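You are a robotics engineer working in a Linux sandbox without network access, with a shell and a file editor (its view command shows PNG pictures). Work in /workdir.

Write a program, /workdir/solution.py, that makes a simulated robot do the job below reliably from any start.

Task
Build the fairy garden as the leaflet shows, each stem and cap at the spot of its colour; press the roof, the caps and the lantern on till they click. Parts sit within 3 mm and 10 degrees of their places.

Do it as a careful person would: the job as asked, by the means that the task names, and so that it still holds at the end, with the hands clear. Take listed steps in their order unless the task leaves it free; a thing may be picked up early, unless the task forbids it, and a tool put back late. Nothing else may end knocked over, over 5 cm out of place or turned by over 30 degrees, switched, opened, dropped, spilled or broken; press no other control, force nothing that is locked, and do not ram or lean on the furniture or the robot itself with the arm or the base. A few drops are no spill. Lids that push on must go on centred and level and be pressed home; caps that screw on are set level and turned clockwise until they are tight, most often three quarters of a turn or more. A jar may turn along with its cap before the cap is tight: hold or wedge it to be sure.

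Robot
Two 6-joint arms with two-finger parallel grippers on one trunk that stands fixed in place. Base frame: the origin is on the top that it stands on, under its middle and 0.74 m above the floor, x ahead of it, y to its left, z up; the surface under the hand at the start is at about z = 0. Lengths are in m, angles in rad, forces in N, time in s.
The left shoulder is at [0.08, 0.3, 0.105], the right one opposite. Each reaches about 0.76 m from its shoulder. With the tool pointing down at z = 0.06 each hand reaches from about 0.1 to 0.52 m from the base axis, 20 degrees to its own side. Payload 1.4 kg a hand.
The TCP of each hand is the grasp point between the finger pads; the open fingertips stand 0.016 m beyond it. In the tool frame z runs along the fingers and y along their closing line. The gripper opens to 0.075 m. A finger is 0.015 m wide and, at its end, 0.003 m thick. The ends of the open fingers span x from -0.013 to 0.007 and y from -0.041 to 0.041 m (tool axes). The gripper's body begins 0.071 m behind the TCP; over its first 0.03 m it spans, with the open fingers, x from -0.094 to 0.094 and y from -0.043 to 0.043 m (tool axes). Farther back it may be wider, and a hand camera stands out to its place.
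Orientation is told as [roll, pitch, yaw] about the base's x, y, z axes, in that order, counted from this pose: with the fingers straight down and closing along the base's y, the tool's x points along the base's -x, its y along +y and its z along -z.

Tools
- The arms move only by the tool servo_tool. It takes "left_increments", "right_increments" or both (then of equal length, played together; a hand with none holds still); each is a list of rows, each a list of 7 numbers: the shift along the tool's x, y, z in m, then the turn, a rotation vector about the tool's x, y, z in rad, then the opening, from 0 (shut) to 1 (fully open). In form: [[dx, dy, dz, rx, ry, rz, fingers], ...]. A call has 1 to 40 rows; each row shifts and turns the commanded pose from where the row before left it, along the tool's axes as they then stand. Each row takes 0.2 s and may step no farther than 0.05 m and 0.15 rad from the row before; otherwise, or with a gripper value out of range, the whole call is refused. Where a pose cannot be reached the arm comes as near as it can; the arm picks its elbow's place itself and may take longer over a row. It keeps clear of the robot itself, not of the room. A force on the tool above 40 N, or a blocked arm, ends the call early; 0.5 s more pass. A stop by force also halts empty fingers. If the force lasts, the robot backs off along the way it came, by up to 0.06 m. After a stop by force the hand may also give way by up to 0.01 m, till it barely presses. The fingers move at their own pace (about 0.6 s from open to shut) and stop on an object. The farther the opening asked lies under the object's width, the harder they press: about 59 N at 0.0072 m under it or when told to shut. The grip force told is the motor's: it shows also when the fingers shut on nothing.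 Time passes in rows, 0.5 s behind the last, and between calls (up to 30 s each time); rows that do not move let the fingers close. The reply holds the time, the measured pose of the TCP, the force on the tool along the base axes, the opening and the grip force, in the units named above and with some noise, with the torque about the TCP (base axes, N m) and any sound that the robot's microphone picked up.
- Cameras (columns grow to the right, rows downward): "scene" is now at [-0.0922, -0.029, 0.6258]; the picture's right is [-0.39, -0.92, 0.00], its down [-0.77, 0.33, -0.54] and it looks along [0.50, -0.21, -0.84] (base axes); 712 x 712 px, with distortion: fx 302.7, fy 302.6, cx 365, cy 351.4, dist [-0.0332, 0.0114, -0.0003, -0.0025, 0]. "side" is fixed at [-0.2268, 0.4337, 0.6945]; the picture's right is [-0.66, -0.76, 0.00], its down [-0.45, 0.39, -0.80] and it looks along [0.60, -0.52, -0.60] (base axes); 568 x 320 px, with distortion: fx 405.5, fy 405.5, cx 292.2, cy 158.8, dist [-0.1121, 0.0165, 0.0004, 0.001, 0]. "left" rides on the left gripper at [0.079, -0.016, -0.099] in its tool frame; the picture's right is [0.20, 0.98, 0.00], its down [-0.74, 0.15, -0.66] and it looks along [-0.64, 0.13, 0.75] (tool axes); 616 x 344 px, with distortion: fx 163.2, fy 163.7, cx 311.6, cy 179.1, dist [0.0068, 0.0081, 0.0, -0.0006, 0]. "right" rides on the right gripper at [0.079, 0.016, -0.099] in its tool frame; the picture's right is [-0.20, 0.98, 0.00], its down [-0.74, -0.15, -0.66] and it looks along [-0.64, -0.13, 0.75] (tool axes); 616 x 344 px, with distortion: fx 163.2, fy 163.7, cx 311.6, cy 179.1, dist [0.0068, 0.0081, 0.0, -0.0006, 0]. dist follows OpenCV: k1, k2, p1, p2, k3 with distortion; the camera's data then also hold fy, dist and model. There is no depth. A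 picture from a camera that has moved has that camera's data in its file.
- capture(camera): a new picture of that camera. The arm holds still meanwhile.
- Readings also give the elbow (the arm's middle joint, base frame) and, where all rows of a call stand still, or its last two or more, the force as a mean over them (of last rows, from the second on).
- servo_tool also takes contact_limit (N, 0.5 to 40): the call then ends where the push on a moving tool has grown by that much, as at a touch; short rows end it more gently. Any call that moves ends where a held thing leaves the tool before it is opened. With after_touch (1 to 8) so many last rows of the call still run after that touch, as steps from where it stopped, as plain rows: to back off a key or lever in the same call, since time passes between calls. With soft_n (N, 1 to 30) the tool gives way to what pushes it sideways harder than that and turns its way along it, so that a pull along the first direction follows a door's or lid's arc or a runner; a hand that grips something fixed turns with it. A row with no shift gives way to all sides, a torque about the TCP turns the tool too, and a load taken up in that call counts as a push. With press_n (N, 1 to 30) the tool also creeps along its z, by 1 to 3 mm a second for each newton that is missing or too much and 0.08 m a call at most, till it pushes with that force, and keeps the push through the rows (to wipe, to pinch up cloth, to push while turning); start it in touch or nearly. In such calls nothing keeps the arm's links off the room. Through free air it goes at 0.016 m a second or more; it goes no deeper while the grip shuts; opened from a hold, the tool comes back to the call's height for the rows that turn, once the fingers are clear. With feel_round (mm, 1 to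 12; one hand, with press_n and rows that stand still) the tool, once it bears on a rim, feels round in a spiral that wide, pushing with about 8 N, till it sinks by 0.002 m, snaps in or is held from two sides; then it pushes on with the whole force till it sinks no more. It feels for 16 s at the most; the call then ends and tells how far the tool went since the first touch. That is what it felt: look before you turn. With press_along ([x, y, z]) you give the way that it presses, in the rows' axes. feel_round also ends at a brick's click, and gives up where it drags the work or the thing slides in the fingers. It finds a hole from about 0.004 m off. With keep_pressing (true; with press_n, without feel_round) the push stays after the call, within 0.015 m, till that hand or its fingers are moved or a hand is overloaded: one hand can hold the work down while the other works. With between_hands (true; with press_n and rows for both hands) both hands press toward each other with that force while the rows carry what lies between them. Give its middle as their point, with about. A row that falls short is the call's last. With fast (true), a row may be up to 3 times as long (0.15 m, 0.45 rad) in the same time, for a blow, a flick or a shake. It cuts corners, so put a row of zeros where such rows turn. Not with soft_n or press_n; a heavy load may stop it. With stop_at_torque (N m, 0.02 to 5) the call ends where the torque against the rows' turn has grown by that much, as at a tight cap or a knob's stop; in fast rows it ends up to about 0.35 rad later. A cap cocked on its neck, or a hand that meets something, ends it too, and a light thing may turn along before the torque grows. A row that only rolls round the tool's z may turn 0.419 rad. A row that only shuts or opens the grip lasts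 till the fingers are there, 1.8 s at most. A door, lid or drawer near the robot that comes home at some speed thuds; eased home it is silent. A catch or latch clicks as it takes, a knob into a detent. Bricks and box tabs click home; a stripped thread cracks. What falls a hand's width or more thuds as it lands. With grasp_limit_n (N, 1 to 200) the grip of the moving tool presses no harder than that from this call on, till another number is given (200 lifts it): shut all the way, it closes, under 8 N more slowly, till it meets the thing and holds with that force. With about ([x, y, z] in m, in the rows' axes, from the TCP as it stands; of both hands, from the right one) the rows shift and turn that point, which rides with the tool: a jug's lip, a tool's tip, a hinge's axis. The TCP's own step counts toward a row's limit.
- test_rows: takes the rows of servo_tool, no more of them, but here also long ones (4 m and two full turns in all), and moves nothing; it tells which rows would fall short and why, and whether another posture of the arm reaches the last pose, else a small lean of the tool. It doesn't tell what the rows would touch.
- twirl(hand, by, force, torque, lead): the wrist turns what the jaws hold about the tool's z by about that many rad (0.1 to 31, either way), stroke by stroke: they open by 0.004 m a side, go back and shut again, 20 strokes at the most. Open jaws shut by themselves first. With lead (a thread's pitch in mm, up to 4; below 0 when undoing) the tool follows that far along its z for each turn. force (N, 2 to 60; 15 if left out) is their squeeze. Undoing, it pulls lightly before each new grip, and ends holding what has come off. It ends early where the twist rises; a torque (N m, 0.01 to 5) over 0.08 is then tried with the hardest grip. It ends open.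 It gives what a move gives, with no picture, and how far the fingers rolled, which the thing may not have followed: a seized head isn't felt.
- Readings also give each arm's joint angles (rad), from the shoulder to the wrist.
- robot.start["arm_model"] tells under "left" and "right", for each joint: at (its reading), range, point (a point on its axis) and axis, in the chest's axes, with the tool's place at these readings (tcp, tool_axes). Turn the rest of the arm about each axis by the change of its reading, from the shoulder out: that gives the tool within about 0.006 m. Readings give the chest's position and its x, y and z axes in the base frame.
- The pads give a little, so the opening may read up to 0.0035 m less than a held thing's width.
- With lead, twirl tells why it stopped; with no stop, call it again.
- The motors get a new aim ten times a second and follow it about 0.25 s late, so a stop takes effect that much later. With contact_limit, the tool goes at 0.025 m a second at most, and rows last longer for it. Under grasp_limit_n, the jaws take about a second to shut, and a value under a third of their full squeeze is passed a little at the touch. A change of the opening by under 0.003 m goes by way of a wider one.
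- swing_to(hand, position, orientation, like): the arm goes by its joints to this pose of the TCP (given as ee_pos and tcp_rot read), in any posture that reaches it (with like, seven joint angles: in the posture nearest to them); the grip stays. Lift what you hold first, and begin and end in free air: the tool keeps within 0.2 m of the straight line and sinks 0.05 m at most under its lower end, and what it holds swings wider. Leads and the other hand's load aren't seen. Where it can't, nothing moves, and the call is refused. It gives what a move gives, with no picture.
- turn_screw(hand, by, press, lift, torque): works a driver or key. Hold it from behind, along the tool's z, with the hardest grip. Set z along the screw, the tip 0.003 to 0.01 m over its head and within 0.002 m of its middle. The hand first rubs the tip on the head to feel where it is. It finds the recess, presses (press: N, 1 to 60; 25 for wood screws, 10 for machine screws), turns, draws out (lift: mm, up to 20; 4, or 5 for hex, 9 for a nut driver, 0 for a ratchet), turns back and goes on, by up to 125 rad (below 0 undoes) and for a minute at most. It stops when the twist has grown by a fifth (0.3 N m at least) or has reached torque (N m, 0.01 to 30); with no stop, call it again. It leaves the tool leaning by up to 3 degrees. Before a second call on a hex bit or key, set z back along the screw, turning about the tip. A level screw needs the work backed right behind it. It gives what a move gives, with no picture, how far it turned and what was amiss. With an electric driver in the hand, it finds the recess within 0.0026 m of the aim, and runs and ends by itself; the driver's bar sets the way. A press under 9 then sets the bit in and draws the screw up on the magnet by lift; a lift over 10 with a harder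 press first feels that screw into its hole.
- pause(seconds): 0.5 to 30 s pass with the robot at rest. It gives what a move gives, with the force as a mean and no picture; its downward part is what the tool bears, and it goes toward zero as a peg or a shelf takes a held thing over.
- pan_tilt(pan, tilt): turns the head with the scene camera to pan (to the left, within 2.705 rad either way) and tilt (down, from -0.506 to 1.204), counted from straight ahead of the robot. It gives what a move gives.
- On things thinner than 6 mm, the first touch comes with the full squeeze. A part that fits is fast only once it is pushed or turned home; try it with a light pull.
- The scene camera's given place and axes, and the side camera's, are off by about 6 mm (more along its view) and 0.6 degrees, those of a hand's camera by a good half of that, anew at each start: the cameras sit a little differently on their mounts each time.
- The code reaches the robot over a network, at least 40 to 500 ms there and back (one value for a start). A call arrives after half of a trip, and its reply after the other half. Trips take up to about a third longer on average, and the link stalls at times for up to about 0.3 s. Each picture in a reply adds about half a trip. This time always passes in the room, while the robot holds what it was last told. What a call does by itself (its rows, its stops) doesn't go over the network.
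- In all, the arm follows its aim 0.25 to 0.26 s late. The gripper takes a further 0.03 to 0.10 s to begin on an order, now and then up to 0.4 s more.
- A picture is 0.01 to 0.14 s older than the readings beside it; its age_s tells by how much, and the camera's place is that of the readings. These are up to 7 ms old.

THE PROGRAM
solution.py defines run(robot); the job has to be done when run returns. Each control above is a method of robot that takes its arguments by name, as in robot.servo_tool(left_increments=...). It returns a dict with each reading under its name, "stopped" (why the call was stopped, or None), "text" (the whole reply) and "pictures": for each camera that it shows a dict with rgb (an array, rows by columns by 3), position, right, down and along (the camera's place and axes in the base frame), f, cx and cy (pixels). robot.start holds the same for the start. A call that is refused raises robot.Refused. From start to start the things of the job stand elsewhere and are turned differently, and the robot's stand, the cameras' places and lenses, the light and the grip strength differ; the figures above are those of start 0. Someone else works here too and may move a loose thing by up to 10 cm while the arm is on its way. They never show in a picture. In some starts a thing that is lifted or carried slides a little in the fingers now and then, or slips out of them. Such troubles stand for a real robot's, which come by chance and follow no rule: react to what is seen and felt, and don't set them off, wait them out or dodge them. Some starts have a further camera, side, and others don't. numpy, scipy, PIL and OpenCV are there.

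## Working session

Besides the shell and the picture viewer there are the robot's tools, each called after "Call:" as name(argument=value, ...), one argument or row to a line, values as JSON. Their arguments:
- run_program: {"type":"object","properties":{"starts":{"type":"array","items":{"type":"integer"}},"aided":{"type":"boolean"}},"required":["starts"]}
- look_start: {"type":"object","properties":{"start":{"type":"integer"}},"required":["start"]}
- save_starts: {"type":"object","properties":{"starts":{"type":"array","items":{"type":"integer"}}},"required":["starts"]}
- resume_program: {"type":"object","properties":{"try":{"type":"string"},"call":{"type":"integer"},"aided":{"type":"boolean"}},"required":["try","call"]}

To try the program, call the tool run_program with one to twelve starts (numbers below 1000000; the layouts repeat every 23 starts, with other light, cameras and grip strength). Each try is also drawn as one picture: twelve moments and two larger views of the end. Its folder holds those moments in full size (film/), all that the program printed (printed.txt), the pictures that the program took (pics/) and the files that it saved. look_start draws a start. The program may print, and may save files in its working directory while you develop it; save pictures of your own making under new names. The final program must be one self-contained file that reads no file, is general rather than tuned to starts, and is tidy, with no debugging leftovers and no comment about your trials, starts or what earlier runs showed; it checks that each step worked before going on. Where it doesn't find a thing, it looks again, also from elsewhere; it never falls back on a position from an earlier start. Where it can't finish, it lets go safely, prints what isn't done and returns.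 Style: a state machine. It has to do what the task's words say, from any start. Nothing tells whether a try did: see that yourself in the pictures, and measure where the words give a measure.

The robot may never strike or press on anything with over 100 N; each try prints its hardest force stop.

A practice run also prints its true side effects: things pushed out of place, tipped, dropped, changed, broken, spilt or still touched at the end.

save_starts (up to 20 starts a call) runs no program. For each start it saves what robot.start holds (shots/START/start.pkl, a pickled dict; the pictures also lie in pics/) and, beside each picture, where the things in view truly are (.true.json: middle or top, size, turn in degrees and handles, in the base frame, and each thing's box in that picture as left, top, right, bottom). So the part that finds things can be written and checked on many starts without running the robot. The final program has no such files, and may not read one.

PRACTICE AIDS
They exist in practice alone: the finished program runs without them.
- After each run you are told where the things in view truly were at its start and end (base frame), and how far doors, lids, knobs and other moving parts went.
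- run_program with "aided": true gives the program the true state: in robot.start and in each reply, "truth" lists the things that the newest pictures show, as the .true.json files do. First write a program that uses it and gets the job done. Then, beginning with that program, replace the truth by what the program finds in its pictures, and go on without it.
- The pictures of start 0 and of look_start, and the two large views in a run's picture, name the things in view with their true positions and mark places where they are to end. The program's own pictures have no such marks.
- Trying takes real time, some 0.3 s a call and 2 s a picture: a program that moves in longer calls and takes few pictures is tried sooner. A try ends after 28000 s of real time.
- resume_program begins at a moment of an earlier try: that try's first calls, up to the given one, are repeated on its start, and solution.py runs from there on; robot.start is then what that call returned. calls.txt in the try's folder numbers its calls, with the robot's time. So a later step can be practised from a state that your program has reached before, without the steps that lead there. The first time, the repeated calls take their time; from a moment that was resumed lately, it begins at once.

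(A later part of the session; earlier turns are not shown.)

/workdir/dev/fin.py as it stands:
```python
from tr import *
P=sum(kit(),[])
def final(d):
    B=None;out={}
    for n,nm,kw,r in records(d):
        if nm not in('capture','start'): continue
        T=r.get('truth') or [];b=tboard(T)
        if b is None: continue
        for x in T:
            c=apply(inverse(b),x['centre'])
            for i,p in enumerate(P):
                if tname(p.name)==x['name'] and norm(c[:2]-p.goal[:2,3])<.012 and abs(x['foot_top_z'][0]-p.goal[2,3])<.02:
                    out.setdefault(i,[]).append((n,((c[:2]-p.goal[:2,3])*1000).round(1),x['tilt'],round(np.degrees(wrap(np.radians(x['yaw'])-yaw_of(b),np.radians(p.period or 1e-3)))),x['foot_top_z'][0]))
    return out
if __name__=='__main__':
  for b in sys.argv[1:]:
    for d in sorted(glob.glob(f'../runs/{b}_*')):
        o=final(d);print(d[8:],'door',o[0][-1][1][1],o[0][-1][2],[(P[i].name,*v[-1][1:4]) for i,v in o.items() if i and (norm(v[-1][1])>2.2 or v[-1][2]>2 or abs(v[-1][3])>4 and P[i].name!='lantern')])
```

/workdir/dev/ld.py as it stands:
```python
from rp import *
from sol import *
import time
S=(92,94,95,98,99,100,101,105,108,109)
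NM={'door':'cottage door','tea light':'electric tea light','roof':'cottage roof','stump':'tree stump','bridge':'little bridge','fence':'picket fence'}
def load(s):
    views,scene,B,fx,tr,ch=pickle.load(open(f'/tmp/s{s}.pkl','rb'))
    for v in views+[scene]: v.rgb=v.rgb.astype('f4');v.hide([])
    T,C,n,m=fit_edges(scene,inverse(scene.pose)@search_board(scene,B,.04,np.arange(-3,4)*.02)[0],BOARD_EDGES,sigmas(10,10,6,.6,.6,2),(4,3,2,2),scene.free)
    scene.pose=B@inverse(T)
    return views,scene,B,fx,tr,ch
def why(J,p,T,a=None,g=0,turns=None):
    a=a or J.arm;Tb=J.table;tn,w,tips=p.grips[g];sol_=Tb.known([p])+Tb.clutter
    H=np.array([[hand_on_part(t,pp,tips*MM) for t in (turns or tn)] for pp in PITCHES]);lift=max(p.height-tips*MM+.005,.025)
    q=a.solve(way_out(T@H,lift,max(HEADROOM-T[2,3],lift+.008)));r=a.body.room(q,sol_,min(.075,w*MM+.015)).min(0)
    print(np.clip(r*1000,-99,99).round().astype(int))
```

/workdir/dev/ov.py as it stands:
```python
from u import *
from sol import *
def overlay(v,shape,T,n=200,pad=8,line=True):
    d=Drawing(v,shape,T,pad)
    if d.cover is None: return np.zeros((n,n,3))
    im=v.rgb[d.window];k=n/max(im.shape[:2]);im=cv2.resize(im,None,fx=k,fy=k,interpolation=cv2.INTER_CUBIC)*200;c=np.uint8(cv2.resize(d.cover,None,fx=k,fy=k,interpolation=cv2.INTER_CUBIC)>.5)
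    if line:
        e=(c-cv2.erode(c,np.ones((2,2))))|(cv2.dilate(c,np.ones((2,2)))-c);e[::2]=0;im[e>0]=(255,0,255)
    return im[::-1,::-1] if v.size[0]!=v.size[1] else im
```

Call:
run_program(
  starts=[230,231,233,236,237,224],
  aided=true,
)

```text
start 230: the program ran to its end; ended at 402 s after 212 calls; force stops 0; side effects: none; picture: runs/030_start230/film.png
truly, at the start (base frame, m): garden base middle [0.327, -0.189, 0.015], turned -78.0 degrees; electric tea light middle [0.139, -0.073, 0.017], turned -102.0 degrees; lower storey middle [0.286, 0.013, 0.023], turned -90.0 degrees; upper storey middle [0.38, 0.015, 0.019], turned -90.0 degrees; chimney pot middle [0.44, 0.014, 0.01], turned -62.0 degrees; cottage door middle [0.213, 0.12, 0.025], turned -99.0 degrees; picket fence middle [0.253, 0.113, 0.021], turned -99.0 degrees; picket fence middle [0.292, 0.107, 0.021], turned -99.0 degrees; picket fence middle [0.332, 0.101, 0.021], turned -99.0 degrees; tall stem middle [0.38, -0.407, 0.03], turned -107.0 degrees; medium stem middle [0.406, -0.474, 0.023], turned -66.0 degrees; short stem middle [0.419, -0.525, 0.016], turned -106.0 degrees; lamp post middle [0.428, -0.388, 0.033], turned -85.0 degrees; tree stump middle [0.489, -0.52, 0.01], turned -89.0 degrees; little bridge middle [0.151, -0.373, 0.016], turned -98.0 degrees; cottage roof middle [0.462, 0.111, 0.032], turned -76.0 degrees
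truly, at the end (base frame, m): garden base middle [0.327, -0.189, 0.015], turned -78.0 degrees; electric tea light middle [0.139, -0.073, 0.017], turned -102.0 degrees; lower storey middle [0.286, 0.013, 0.023], turned -90.0 degrees; upper storey middle [0.38, 0.015, 0.019], turned -90.0 degrees; chimney pot middle [0.44, 0.014, 0.01], turned -62.0 degrees; cottage door middle [0.313, -0.115, 0.033], turned -78.0 degrees; picket fence middle [0.233, -0.105, 0.029], turned -78.0 degrees; picket fence middle [0.292, 0.107, 0.021], turned -100.0 degrees; picket fence middle [0.245, -0.16, 0.029], turned -78.0 degrees; tall stem middle [0.38, -0.407, 0.03], turned -107.0 degrees; medium stem middle [0.406, -0.474, 0.023], turned -66.0 degrees; short stem middle [0.419, -0.525, 0.016], turned -106.0 degrees; lamp post middle [0.428, -0.388, 0.033], turned -85.0 degrees; tree stump middle [0.489, -0.52, 0.01], turned -89.0 degrees; little bridge middle [0.151, -0.373, 0.016], turned -98.0 degrees; cottage roof middle [0.462, 0.111, 0.032], turned -76.0 degrees
door askew True
door askew False
fence askew True
fence askew False
fence askew True
fence askew False
not done: tea light, lower storey, upper storey, roof, chimney pot, lamp post, tall stem, medium stem, short stem, lantern, purple cap, yellow cap, blue cap, stump, bridge, fence
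cpu 13 calls 213

start 231: the program ran to its end; ended at 335 s after 194 calls; force stops 0; side effects: none; picture: runs/030_start231/film.png
truly, at the start (base frame, m): garden base middle [0.259, -0.284, 0.015], turned -91.0 degrees; electric tea light middle [0.182, -0.09, 0.017], turned -99.0 degrees; lower storey middle [0.28, -0.095, 0.023], turned -92.0 degrees; upper storey middle [0.361, -0.091, 0.019], turned -115.0 degrees; chimney pot middle [0.45, -0.098, 0.01], turned -93.0 degrees; cottage door middle [0.232, -0.001, 0.025], turned -81.0 degrees; picket fence middle [0.272, 0.005, 0.021], turned -81.0 degrees; picket fence middle [0.311, 0.011, 0.021], turned -81.0 degrees; picket fence middle [0.351, 0.017, 0.021], turned -81.0 degrees; tall stem middle [0.37, -0.489, 0.03], turned -127.0 degrees; medium stem middle [0.403, -0.535, 0.023], turned -95.0 degrees; short stem middle [0.362, -0.637, 0.016], turned -128.0 degrees; lamp post middle [0.423, -0.384, 0.033], turned -59.0 degrees; tree stump middle [0.497, -0.555, 0.01], turned -98.0 degrees; little bridge middle [0.109, -0.478, 0.016], turned -95.0 degrees; cottage roof middle [0.431, 0.023, 0.032], turned -96.0 degrees
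truly, at the end (base frame, m): garden base middle [0.259, -0.284, 0.015], turned -91.0 degrees; electric tea light middle [0.182, -0.09, 0.017], turned -99.0 degrees; lower storey middle [0.28, -0.095, 0.023], turned -92.0 degrees; upper storey middle [0.361, -0.091, 0.019], turned -115.0 degrees; chimney pot middle [0.45, -0.098, 0.01], turned -93.0 degrees; cottage door middle [0.262, -0.208, 0.033], turned -91.0 degrees; picket fence middle [0.271, 0.005, 0.021], turned -81.0 degrees; picket fence middle [0.188, -0.18, 0.029], turned -91.0 degrees; picket fence middle [0.186, -0.236, 0.029], turned -91.0 degrees; tall stem middle [0.37, -0.489, 0.03], turned -127.0 degrees; medium stem middle [0.403, -0.535, 0.023], turned -95.0 degrees; short stem middle [0.362, -0.637, 0.016], turned -128.0 degrees; lamp post middle [0.423, -0.384, 0.033], turned -59.0 degrees; tree stump middle [0.497, -0.555, 0.01], turned -98.0 degrees; little bridge middle [0.109, -0.478, 0.016], turned -95.0 degrees; cottage roof middle [0.431, 0.023, 0.032], turned -96.0 degrees
door askew True
door askew False
fence askew True
fence askew False
fence askew True
fence askew False
not done: tea light, lower storey, upper storey, roof, chimney pot, lamp post, tall stem, medium stem, short stem, lantern, purple cap, yellow cap, blue cap, stump, bridge, fence
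cpu 12 calls 195

start 233: the program ran to its end; ended at 345 s after 214 calls; force stops 0; side effects: none; picture: runs/030_start233/film.png
truly, at the start (base frame, m): garden base middle [0.307, -0.083, 0.015], turned -83.0 degrees; electric tea light middle [0.138, -0.017, 0.017], turned -118.0 degrees; lower storey middle [0.275, 0.122, 0.023], turned -88.0 degrees; upper storey middle [0.348, 0.14, 0.019], turned -91.0 degrees; chimney pot middle [0.474, 0.13, 0.01], turned -90.0 degrees; cottage door middle [0.161, 0.206, 0.025], turned -91.0 degrees; picket fence middle [0.201, 0.206, 0.021], turned -91.0 degrees; picket fence middle [0.241, 0.205, 0.021], turned -91.0 degrees; picket fence middle [0.281, 0.204, 0.021], turned -91.0 degrees; tall stem middle [0.463, -0.198, 0.03], turned -64.0 degrees; medium stem middle [0.315, -0.386, 0.023], turned -117.0 degrees; short stem middle [0.367, -0.431, 0.016], turned -81.0 degrees; lamp post middle [0.363, -0.347, 0.033], turned -126.0 degrees; tree stump middle [0.441, -0.422, 0.01], turned -64.0 degrees; little bridge middle [0.144, -0.355, 0.016], turned -115.0 degrees; cottage roof middle [0.545, 0.181, 0.032], turned -85.0 degrees
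truly, at the end (base frame, m): garden base middle [0.307, -0.083, 0.015], turned -83.0 degrees; electric tea light middle [0.138, -0.017, 0.017], turned -118.0 degrees; lower storey middle [0.275, 0.122, 0.023], turned -88.0 degrees; upper storey middle [0.348, 0.14, 0.019], turned -91.0 degrees; chimney pot middle [0.474, 0.13, 0.01], turned -90.0 degrees; cottage door middle [0.299, -0.009, 0.033], turned -83.0 degrees; picket fence middle [0.221, 0.008, 0.029], turned -83.0 degrees; picket fence middle [0.228, -0.047, 0.029], turned -83.0 degrees; picket fence middle [0.28, 0.204, 0.021], turned -91.0 degrees; tall stem middle [0.463, -0.198, 0.03], turned -64.0 degrees; medium stem middle [0.315, -0.386, 0.023], turned -117.0 degrees; short stem middle [0.367, -0.431, 0.016], turned -81.0 degrees; lamp post middle [0.363, -0.347, 0.033], turned -126.0 degrees; tree stump middle [0.441, -0.422, 0.01], turned -64.0 degrees; little bridge middle [0.144, -0.355, 0.016], turned -115.0 degrees; cottage roof middle [0.545, 0.181, 0.032], turned -85.0 degrees
door askew True
door askew False
fence askew True
fence askew False
fence askew True
fence askew False
not done: tea light, lower storey, upper storey, roof, chimney pot, lamp post, tall stem, medium stem, short stem, lantern, purple cap, yellow cap, blue cap, stump, bridge, fence
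cpu 14 calls 215

start 236: the program ran to its end; ended at 509 s after 261 calls; force stops 0; side effects: none; picture: runs/030_start236/film.png
truly, at the start (base frame, m): garden base middle [0.288, -0.086, 0.015], turned -89.0 degrees; electric tea light middle [0.215, 0.094, 0.017], turned -98.0 degrees; lower storey middle [0.29, 0.115, 0.023], turned -56.0 degrees; upper storey middle [0.384, 0.108, 0.019], turned -109.0 degrees; chimney pot middle [0.43, 0.039, 0.01], turned -116.0 degrees; cottage door middle [0.196, 0.212, 0.025], turned -87.0 degrees; picket fence middle [0.236, 0.214, 0.021], turned -87.0 degrees; picket fence middle [0.276, 0.216, 0.021], turned -87.0 degrees; picket fence middle [0.316, 0.218, 0.021], turned -87.0 degrees; tall stem middle [0.433, -0.208, 0.03], turned -92.0 degrees; medium stem middle [0.401, -0.32, 0.023], turned -60.0 degrees; short stem middle [0.414, -0.453, 0.016], turned -95.0 degrees; lamp post middle [0.393, -0.271, 0.033], turned -64.0 degrees; tree stump middle [0.489, -0.432, 0.01], turned -54.0 degrees; little bridge middle [0.165, -0.355, 0.016], turned -65.0 degrees; cottage roof middle [0.442, 0.224, 0.032], turned -99.0 degrees
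truly, at the end (base frame, m): garden base middle [0.204, -0.089, 0.015], turned -89.0 degrees; electric tea light middle [0.215, 0.094, 0.017], turned -98.0 degrees; lower storey middle [0.29, 0.115, 0.023], turned -56.0 degrees; upper storey middle [0.384, 0.108, 0.019], turned -109.0 degrees; chimney pot middle [0.43, 0.039, 0.01], turned -116.0 degrees; cottage door middle [0.205, -0.014, 0.033], turned -89.0 degrees; picket fence middle [0.129, 0.011, 0.029], turned -89.0 degrees; picket fence middle [0.13, -0.044, 0.029], turned -89.0 degrees; picket fence middle [0.31, 0.219, 0.021], turned -86.0 degrees; tall stem middle [0.433, -0.208, 0.03], turned -92.0 degrees; medium stem middle [0.401, -0.32, 0.023], turned -60.0 degrees; short stem middle [0.414, -0.453, 0.016], turned -95.0 degrees; lamp post middle [0.393, -0.271, 0.033], turned -64.0 degrees; tree stump middle [0.489, -0.432, 0.01], turned -54.0 degrees; little bridge middle [0.165, -0.355, 0.016], turned -65.0 degrees; cottage roof middle [0.442, 0.224, 0.032], turned -99.0 degrees
door askew True
door askew False
fence askew True
fence askew False
fence askew True
fence askew False
not done: tea light, lower storey, upper storey, roof, chimney pot, lamp post, tall stem, medium stem, short stem, lantern, purple cap, yellow cap, blue cap, stump, bridge, fence
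cpu 14 calls 262

start 237: the program ran to its end; ended at 345 s after 201 calls; force stops 0; side effects: none; picture: runs/030_start237/film.png
truly, at the start (base frame, m): garden base middle [0.259, -0.336, 0.015], turned -93.0 degrees; electric tea light middle [0.152, -0.149, 0.017], turned -61.0 degrees; lower storey middle [0.288, -0.14, 0.023], turned -123.0 degrees; upper storey middle [0.452, -0.251, 0.019], turned -112.0 degrees; chimney pot middle [0.356, -0.15, 0.01], turned -93.0 degrees; cottage door middle [0.087, -0.059, 0.025], turned -71.0 degrees; picket fence middle [0.125, -0.046, 0.021], turned -71.0 degrees; picket fence middle [0.163, -0.033, 0.021], turned -71.0 degrees; picket fence middle [0.201, -0.02, 0.021], turned -71.0 degrees; tall stem middle [0.476, -0.473, 0.03], turned -80.0 degrees; medium stem middle [0.436, -0.487, 0.023], turned -96.0 degrees; short stem middle [0.465, -0.65, 0.016], turned -97.0 degrees; lamp post middle [0.481, -0.531, 0.033], turned -58.0 degrees; tree stump middle [0.445, -0.699, 0.01], turned -85.0 degrees; little bridge middle [0.33, -0.545, 0.016], turned -103.0 degrees; cottage roof middle [0.484, -0.025, 0.032], turned -86.0 degrees
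truly, at the end (base frame, m): garden base middle [0.259, -0.336, 0.015], turned -93.0 degrees; electric tea light middle [0.152, -0.149, 0.017], turned -61.0 degrees; lower storey middle [0.288, -0.14, 0.023], turned -123.0 degrees; upper storey middle [0.452, -0.251, 0.019], turned -112.0 degrees; chimney pot middle [0.356, -0.15, 0.01], turned -93.0 degrees; cottage door middle [0.264, -0.261, 0.033], turned -93.0 degrees; picket fence middle [0.187, -0.287, 0.029], turned -93.0 degrees; picket fence middle [0.19, -0.231, 0.029], turned -93.0 degrees; picket fence middle [0.201, -0.02, 0.021], turned -71.0 degrees; tall stem middle [0.476, -0.473, 0.03], turned -80.0 degrees; medium stem middle [0.436, -0.487, 0.023], turned -96.0 degrees; short stem middle [0.465, -0.65, 0.016], turned -97.0 degrees; lamp post middle [0.481, -0.531, 0.033], turned -58.0 degrees; tree stump middle [0.445, -0.699, 0.01], turned -85.0 degrees; little bridge middle [0.33, -0.545, 0.016], turned -103.0 degrees; cottage roof middle [0.484, -0.025, 0.032], turned -86.0 degrees
door askew True
door askew False
fence askew True
fence askew False
fence askew True
fence askew True
fence askew False
not done: tea light, lower storey, upper storey, roof, chimney pot, lamp post, tall stem, medium stem, short stem, lantern, purple cap, yellow cap, blue cap, stump, bridge, fence
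cpu 15 calls 202

start 224: the program ran to its end; ended at 402 s after 185 calls; force stops 0; side effects: none; picture: runs/030_start224/film.png
truly, at the start (base frame, m): garden base middle [0.305, -0.383, 0.015], turned -96.0 degrees; electric tea light middle [0.225, -0.154, 0.017], turned -125.0 degrees; lower storey middle [0.298, -0.18, 0.023], turned -77.0 degrees; upper storey middle [0.375, -0.164, 0.019], turned -88.0 degrees; chimney pot middle [0.449, -0.229, 0.01], turned -122.0 degrees; cottage door middle [0.226, -0.071, 0.025], turned -88.0 degrees; picket fence middle [0.266, -0.069, 0.021], turned -88.0 degrees; picket fence middle [0.306, -0.068, 0.021], turned -88.0 degrees; picket fence middle [0.346, -0.066, 0.021], turned -88.0 degrees; tall stem middle [0.249, -0.568, 0.03], turned -62.0 degrees; medium stem middle [0.466, -0.527, 0.023], turned -79.0 degrees; short stem middle [0.407, -0.686, 0.016], turned -82.0 degrees; lamp post middle [0.398, -0.616, 0.033], turned -101.0 degrees; tree stump middle [0.474, -0.724, 0.01], turned -63.0 degrees; little bridge middle [0.173, -0.587, 0.016], turned -71.0 degrees; cottage roof middle [0.479, -0.104, 0.032], turned -97.0 degrees
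truly, at the end (base frame, m): garden base middle [0.305, -0.383, 0.015], turned -96.0 degrees; electric tea light middle [0.225, -0.154, 0.017], turned -125.0 degrees; lower storey middle [0.298, -0.18, 0.023], turned -77.0 degrees; upper storey middle [0.375, -0.164, 0.019], turned -88.0 degrees; chimney pot middle [0.449, -0.229, 0.01], turned -122.0 degrees; cottage door middle [0.314, -0.309, 0.033], turned -96.0 degrees; picket fence middle [0.243, -0.274, 0.029], turned -96.0 degrees; picket fence middle [0.235, -0.329, 0.029], turned 84.0 degrees; picket fence middle [0.345, -0.066, 0.021], turned -87.0 degrees; tall stem middle [0.249, -0.568, 0.03], turned -62.0 degrees; medium stem middle [0.466, -0.527, 0.023], turned -79.0 degrees; short stem middle [0.407, -0.686, 0.016], turned -82.0 degrees; lamp post middle [0.398, -0.616, 0.033], turned -101.0 degrees; tree stump middle [0.474, -0.724, 0.01], turned -63.0 degrees; little bridge middle [0.173, -0.587, 0.016], turned -71.0 degrees; cottage roof middle [0.479, -0.104, 0.032], turned -97.0 degrees
door askew True
door askew False
fence askew True
fence askew False
fence askew False
not done: tea light, lower storey, upper storey, roof, chimney pot, lamp post, tall stem, medium stem, short stem, lantern, purple cap, yellow cap, blue cap, stump, bridge, fence
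cpu 13 calls 186
```

```bash
cd /workdir/dev; export OMP_NUM_THREADS=1 OPENBLAS_NUM_THREADS=1; cat > t90.py <<'EOF'
from fin import *
for d in sorted(glob.glob(f'../runs/{sys.argv[1]}_*')):
    o=final(d);L=log(d);out=[]
    for e in L:
        if e['tag']=='lean':
            tl=[(P[i].name[0],[x for x in v if x[0]<=e['call']][-1][2]) for i,v in o.items() if P[i].racked and v[0][0]<=e['call']]
            out.append(f"{e['name'][0]} {e['angle']:.1f} (true max {max(t for _,t in tl)})")
    print(d[8:],' | '.join(out))
EOF
python3 t90.py 030; python3 fin.py 030
```

```text
030_start224 d -7.1 (true max 10) | d 0.5 (true max 0) | f 9.8 (true max 10) | f -0.5 (true max 0) | f 1.6 (true max 10)
030_start230 d -6.9 (true max 10) | d 0.4 (true max 0) | f -9.5 (true max 10) | f 0.1 (true max 0) | f -9.3 (true max 10) | f -0.5 (true max 0)
030_start231 d -7.2 (true max 10) | d 0.5 (true max 0) | f 8.2 (true max 10) | f -1.0 (true max 0) | f -9.1 (true max 10) | f -0.0 (true max 0)
030_start233 d -7.2 (true max 10) | d 0.9 (true max 0) | f 8.6 (true max 10) | f -0.7 (true max 0) | f -10.9 (true max 10) | f -0.3 (true max 0)
030_start236 d -6.2 (true max 9) | d 0.2 (true max 0) | f -9.7 (true max 10) | f -0.8 (true max 0) | f 8.5 (true max 10) | f -1.3 (true max 0)
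030_start237 d -7.4 (true max 10) | d 0.7 (true max 0) | f 8.5 (true max 10) | f -0.1 (true max 0) | f -8.5 (true max 10) | f -9.1 (true max 10) | f 0.1 (true max 0)
030_start224 door -0.3 0 [('fence', array([-0.4, -1.3]), 10, 0)]
030_start230 door 0.2 0 []
030_start231 door 0.2 0 []
030_start233 door -0.4 0 []
030_start236 door 0.8 0 []
030_start237 door -0.4 0 []
```

```bash
cd /workdir/dev; cat tr.py; cat rp.py | head -70; cat job.py | head -50; ls ../runs/030_start224 ../runs/029_start224
```

```text
# believed vs true poses
from lg import *
K={p.name:p for p in sum(kit(),[])}
def tname(n): return NM.get(n,'toadstool cap' if 'cap' in n else n)
def truths(d):
    return {n:r.get('truth') or [] for n,nm,kw,r in records(d) if nm in('capture','start')}
def tboard(T):
    b=[x for x in T if x['name']=='garden base']
    return flat(*b[0]['centre'][:2],np.radians(b[0]['yaw'])) if b else None
def err(T,name,P,B):
    """true middle minus believed middle, in believed frame, by way of the board"""
    Bt=tboard(T)
    if Bt is None: return None
    c=apply(P,K[name].middle);c_=[(apply(B@inverse(Bt),x['centre']),x) for x in T if x['name']==tname(name)]
    if not c_: return None
    p,x=min(c_,key=lambda e:norm(e[0]-c))
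    return (p-c,x) if norm(p-c)<.03 else None
def detail(s,name,a=0,b=1e9):
    d=rd(s);TR=truths(d);B=None;nm=None;L=log(d)
    B=[e for e in L if e['tag']=='sight'][0]['old']
    for e in L:
        t=e['tag']
        if t=='state': nm=e['name']
        if t=='sight' and e['board'] is not None: B=e['board']
        if nm!=name or not a<=e['call']<=b: continue
        if t in('measure','above','verify'):
            r=err(TR.get(e['call'],[]),name,e['T'],B);R=(e['T']@e.get('pinch',np.eye(4)))[:3,:3]
            print(e['call'],t,r and ((r[0]@R*1000).round(1),'tilt',r[1]['tilt']))
        if t=='probe': print(e['call'],'   probe',(e['at']*1000).round(1),e['force'],np.degrees(rotvec(e['part'][:3,:3]@flat(0,0,-yaw_of(e['part']))[:3,:3])).round(1))
if __name__=='__main__': detail(sys.argv[1],sys.argv[2],*map(int,sys.argv[3:]))
# offline: replay of a recorded try, and an ideal fake robot
from u import *
import sol,os
def records(d):
    f=open(d+'/rec.pkl','rb');out=[]
    while 1:
        try: out.append(pickle.load(f))
        except Exception: return out
class End(BaseException): pass
class Replay:
    class Refused(Exception): pass
    def __init__(s,d,stop=None,strict=False):
        s.strict=strict
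        s.d=d;s.rec=records(d);s.n=0;s.stop=stop;s.files={c:sorted(glob.glob(f'{d}/pics/*_{c}.png'),key=lambda f:int(f.split('/')[-1].split('_')[0])) for c in('left','right','scene','side')};s.start=s.next('start')
    def next(s,name):
        if s.n>=len(s.rec) or s.n==s.stop: raise End()
        n,nm,kw,r=s.rec[s.n]
        if nm!=name:
            if s.strict: print('diverged at',n,nm,name);raise End()
            if name!='capture': return s.lastr
            s.n+=1;return s.next(name)
        if 'clock' in r and 'left_opening' in r: s.lastr=r
        s.n+=1;r=dict(r);r['pictures']={c:dict(p,rgb=cv2.imread(s.files[c].pop(0))[...,::-1]) for c,p in r['pictures'].items()};return r
    def __getattr__(s,name): return lambda **kw:s.next(name)
class Fake:
    class Refused(Exception): pass
    def __init__(s,k):
        s.start=start(k);s.r=dict(s.start,stopped=None,text='');s.ch={h:sol.Chain(h,s.start['arm_model'][h]['range']) for h in('left','right')}
        s.T={h:s.ch[h].forward(np.delete(s.start[h+'_joint angles'],2)) for h in s.ch};s.M={h:sol.inverse(s.T[h])@sol.View(s.start['pictures'][h]).told for h in s.ch};s.t=0
    def rep(s):
        for h,T in s.T.items():
            s.r[h+'_joint angles']=np.insert(s.ch[h].backward(T),2,0);s.r[h+'_ee_pos']=T[:3,3];s.r[h+'_tcp_rot']=Rot.from_matrix(T[:3,:3]@sol.TOOL_DOWN).as_euler('xyz')
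        return dict(s.r)
    def swing_to(s,hand,position,orientation,like): s.T[hand]=sol.tool_pose(position,*orientation);return s.rep()
    def servo_tool(s,**kw):
        for h in s.T:
            for r in kw.get(h+'_increments',[]): s.T[h]=s.T[h]@sol.step(np.array(r[:6]));s.t+=.2
        s.t+=.8;return s.rep()
    def capture(s,camera):
        p=dict(s.start['pictures'][camera])
        if camera in s.T: C=s.T[camera]@s.M[camera];p.update(position=C[:3,3],right=C[:3,0],down=C[:3,1],along=C[:3,2],rgb=p['rgb']*0+128)
        return dict(pictures={camera:p})
def trace(d,side='right'):
    """per motion call: n, name, options, aims (joint), q before, reply"""
    rec=records(d);ch=sol.Chain(side,rec[0][3]['arm_model'][side]['range']);out=[];T=None;q0=None
    for n,nm,kw,r in rec:
        if side+'_joint angles' not in r: continue
        q=np.delete(r[side+'_joint angles'],2)
        if nm=='swing_to' and kw['hand']==side: T=sol.tool_pose(kw['position'],*kw['orientation'])
        if nm=='servo_tool' and side+'_increments' in kw:
            A=[]
            for row in kw[side+'_increments']: T=T@sol.step(np.array(row[:6]).round(4));A.append(ch.backward(T))
            out.append(dict(n=n,kw=kw,aims=np.array(A),q0=q0,q=q,r=r,tau=ch.jacobian(q).T@np.r_[r[side+'_contact_force'],r[side+'_moment']]))
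        q0=q
    return out,ch
# the Job of a recorded try at a given call (own code)
from lg import *
import types
def job(s,call,own=True):
    d=rd(s);m=types.ModuleType('m');src=source(d,own);exec(compile(src,'m','exec'),m.__dict__)
    R=Replay(d,call+1,strict=True);m.print=lambda *a:None;got={}
    def L(tag,**k):
        if tag=='state': got['J']=sys._getframe(1).f_locals.get('job') or sys._getframe(1).f_locals.get('self')
    m.LOG=L;pic=m.Arm.picture;got['v']=[]
    def p(a): v=pic(a);got['v'].append(v);got['v']=got['v'][:14]+got['v'][14:][-3:];return v
    m.Arm.picture=p
    try: m.run(R)
    except End: pass
    return got['J'],got['v'],m
../runs/029_start224:
calls.txt
film
film.png
log.pkl
pics
printed.txt
rec.pkl
solution.py

../runs/030_start224:
calls.txt
film
film.png
log.pkl
pics
printed.txt
rec.pkl
solution.py
```

```bash
cd /workdir/dev; grep -n "def source" -A8 lg.py; grep -n "def replay" -A14 lg.py; df -h /workdir | tail -1
```

```text
29:def source(d,own=True):
30-    t=open(d+'/solution.py').read().split('# dev tail');src=t[0] if own else open('/workdir/dev/sol.py').read()
31-    return src+''.join('#'+x.replace("os.getcwd()",repr(d)) for x in t[2:])
32-def replay(d,hook,stop=None,own=True):
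33-    """runs the try's own program on its recording; hook(tag,data,locals,call)"""
34-    import types
35-    m=types.ModuleType('m');src=source(d,own);exec(compile(src,'m','exec'),m.__dict__)
36-    R=Replay(d,stop,strict=True);m.print=lambda *a:None
37-    m.LOG=lambda tag,**k:hook(tag,k,sys._getframe(1).f_locals,R.n-1)
32:def replay(d,hook,stop=None,own=True):
33-    """runs the try's own program on its recording; hook(tag,data,locals,call)"""
34-    import types
35-    m=types.ModuleType('m');src=source(d,own);exec(compile(src,'m','exec'),m.__dict__)
36-    R=Replay(d,stop,strict=True);m.print=lambda *a:None
37-    m.LOG=lambda tag,**k:hook(tag,k,sys._getframe(1).f_locals,R.n-1)
38-    try: m.run(R)
39-    except End: pass
40-from ov import overlay
41-def label(im,t):
42-    im=np.ascontiguousarray(np.clip(im,0,255).astype('u1'));cv2.putText(im,str(t),(2,12),0,.42,(255,255,0));return im
43-if __name__=='__main__':
44-    for s in sys.argv[1].split(','): show(rd(s),sys.argv[2:])
/dev/vda        252G   13G   69G  16% /
```

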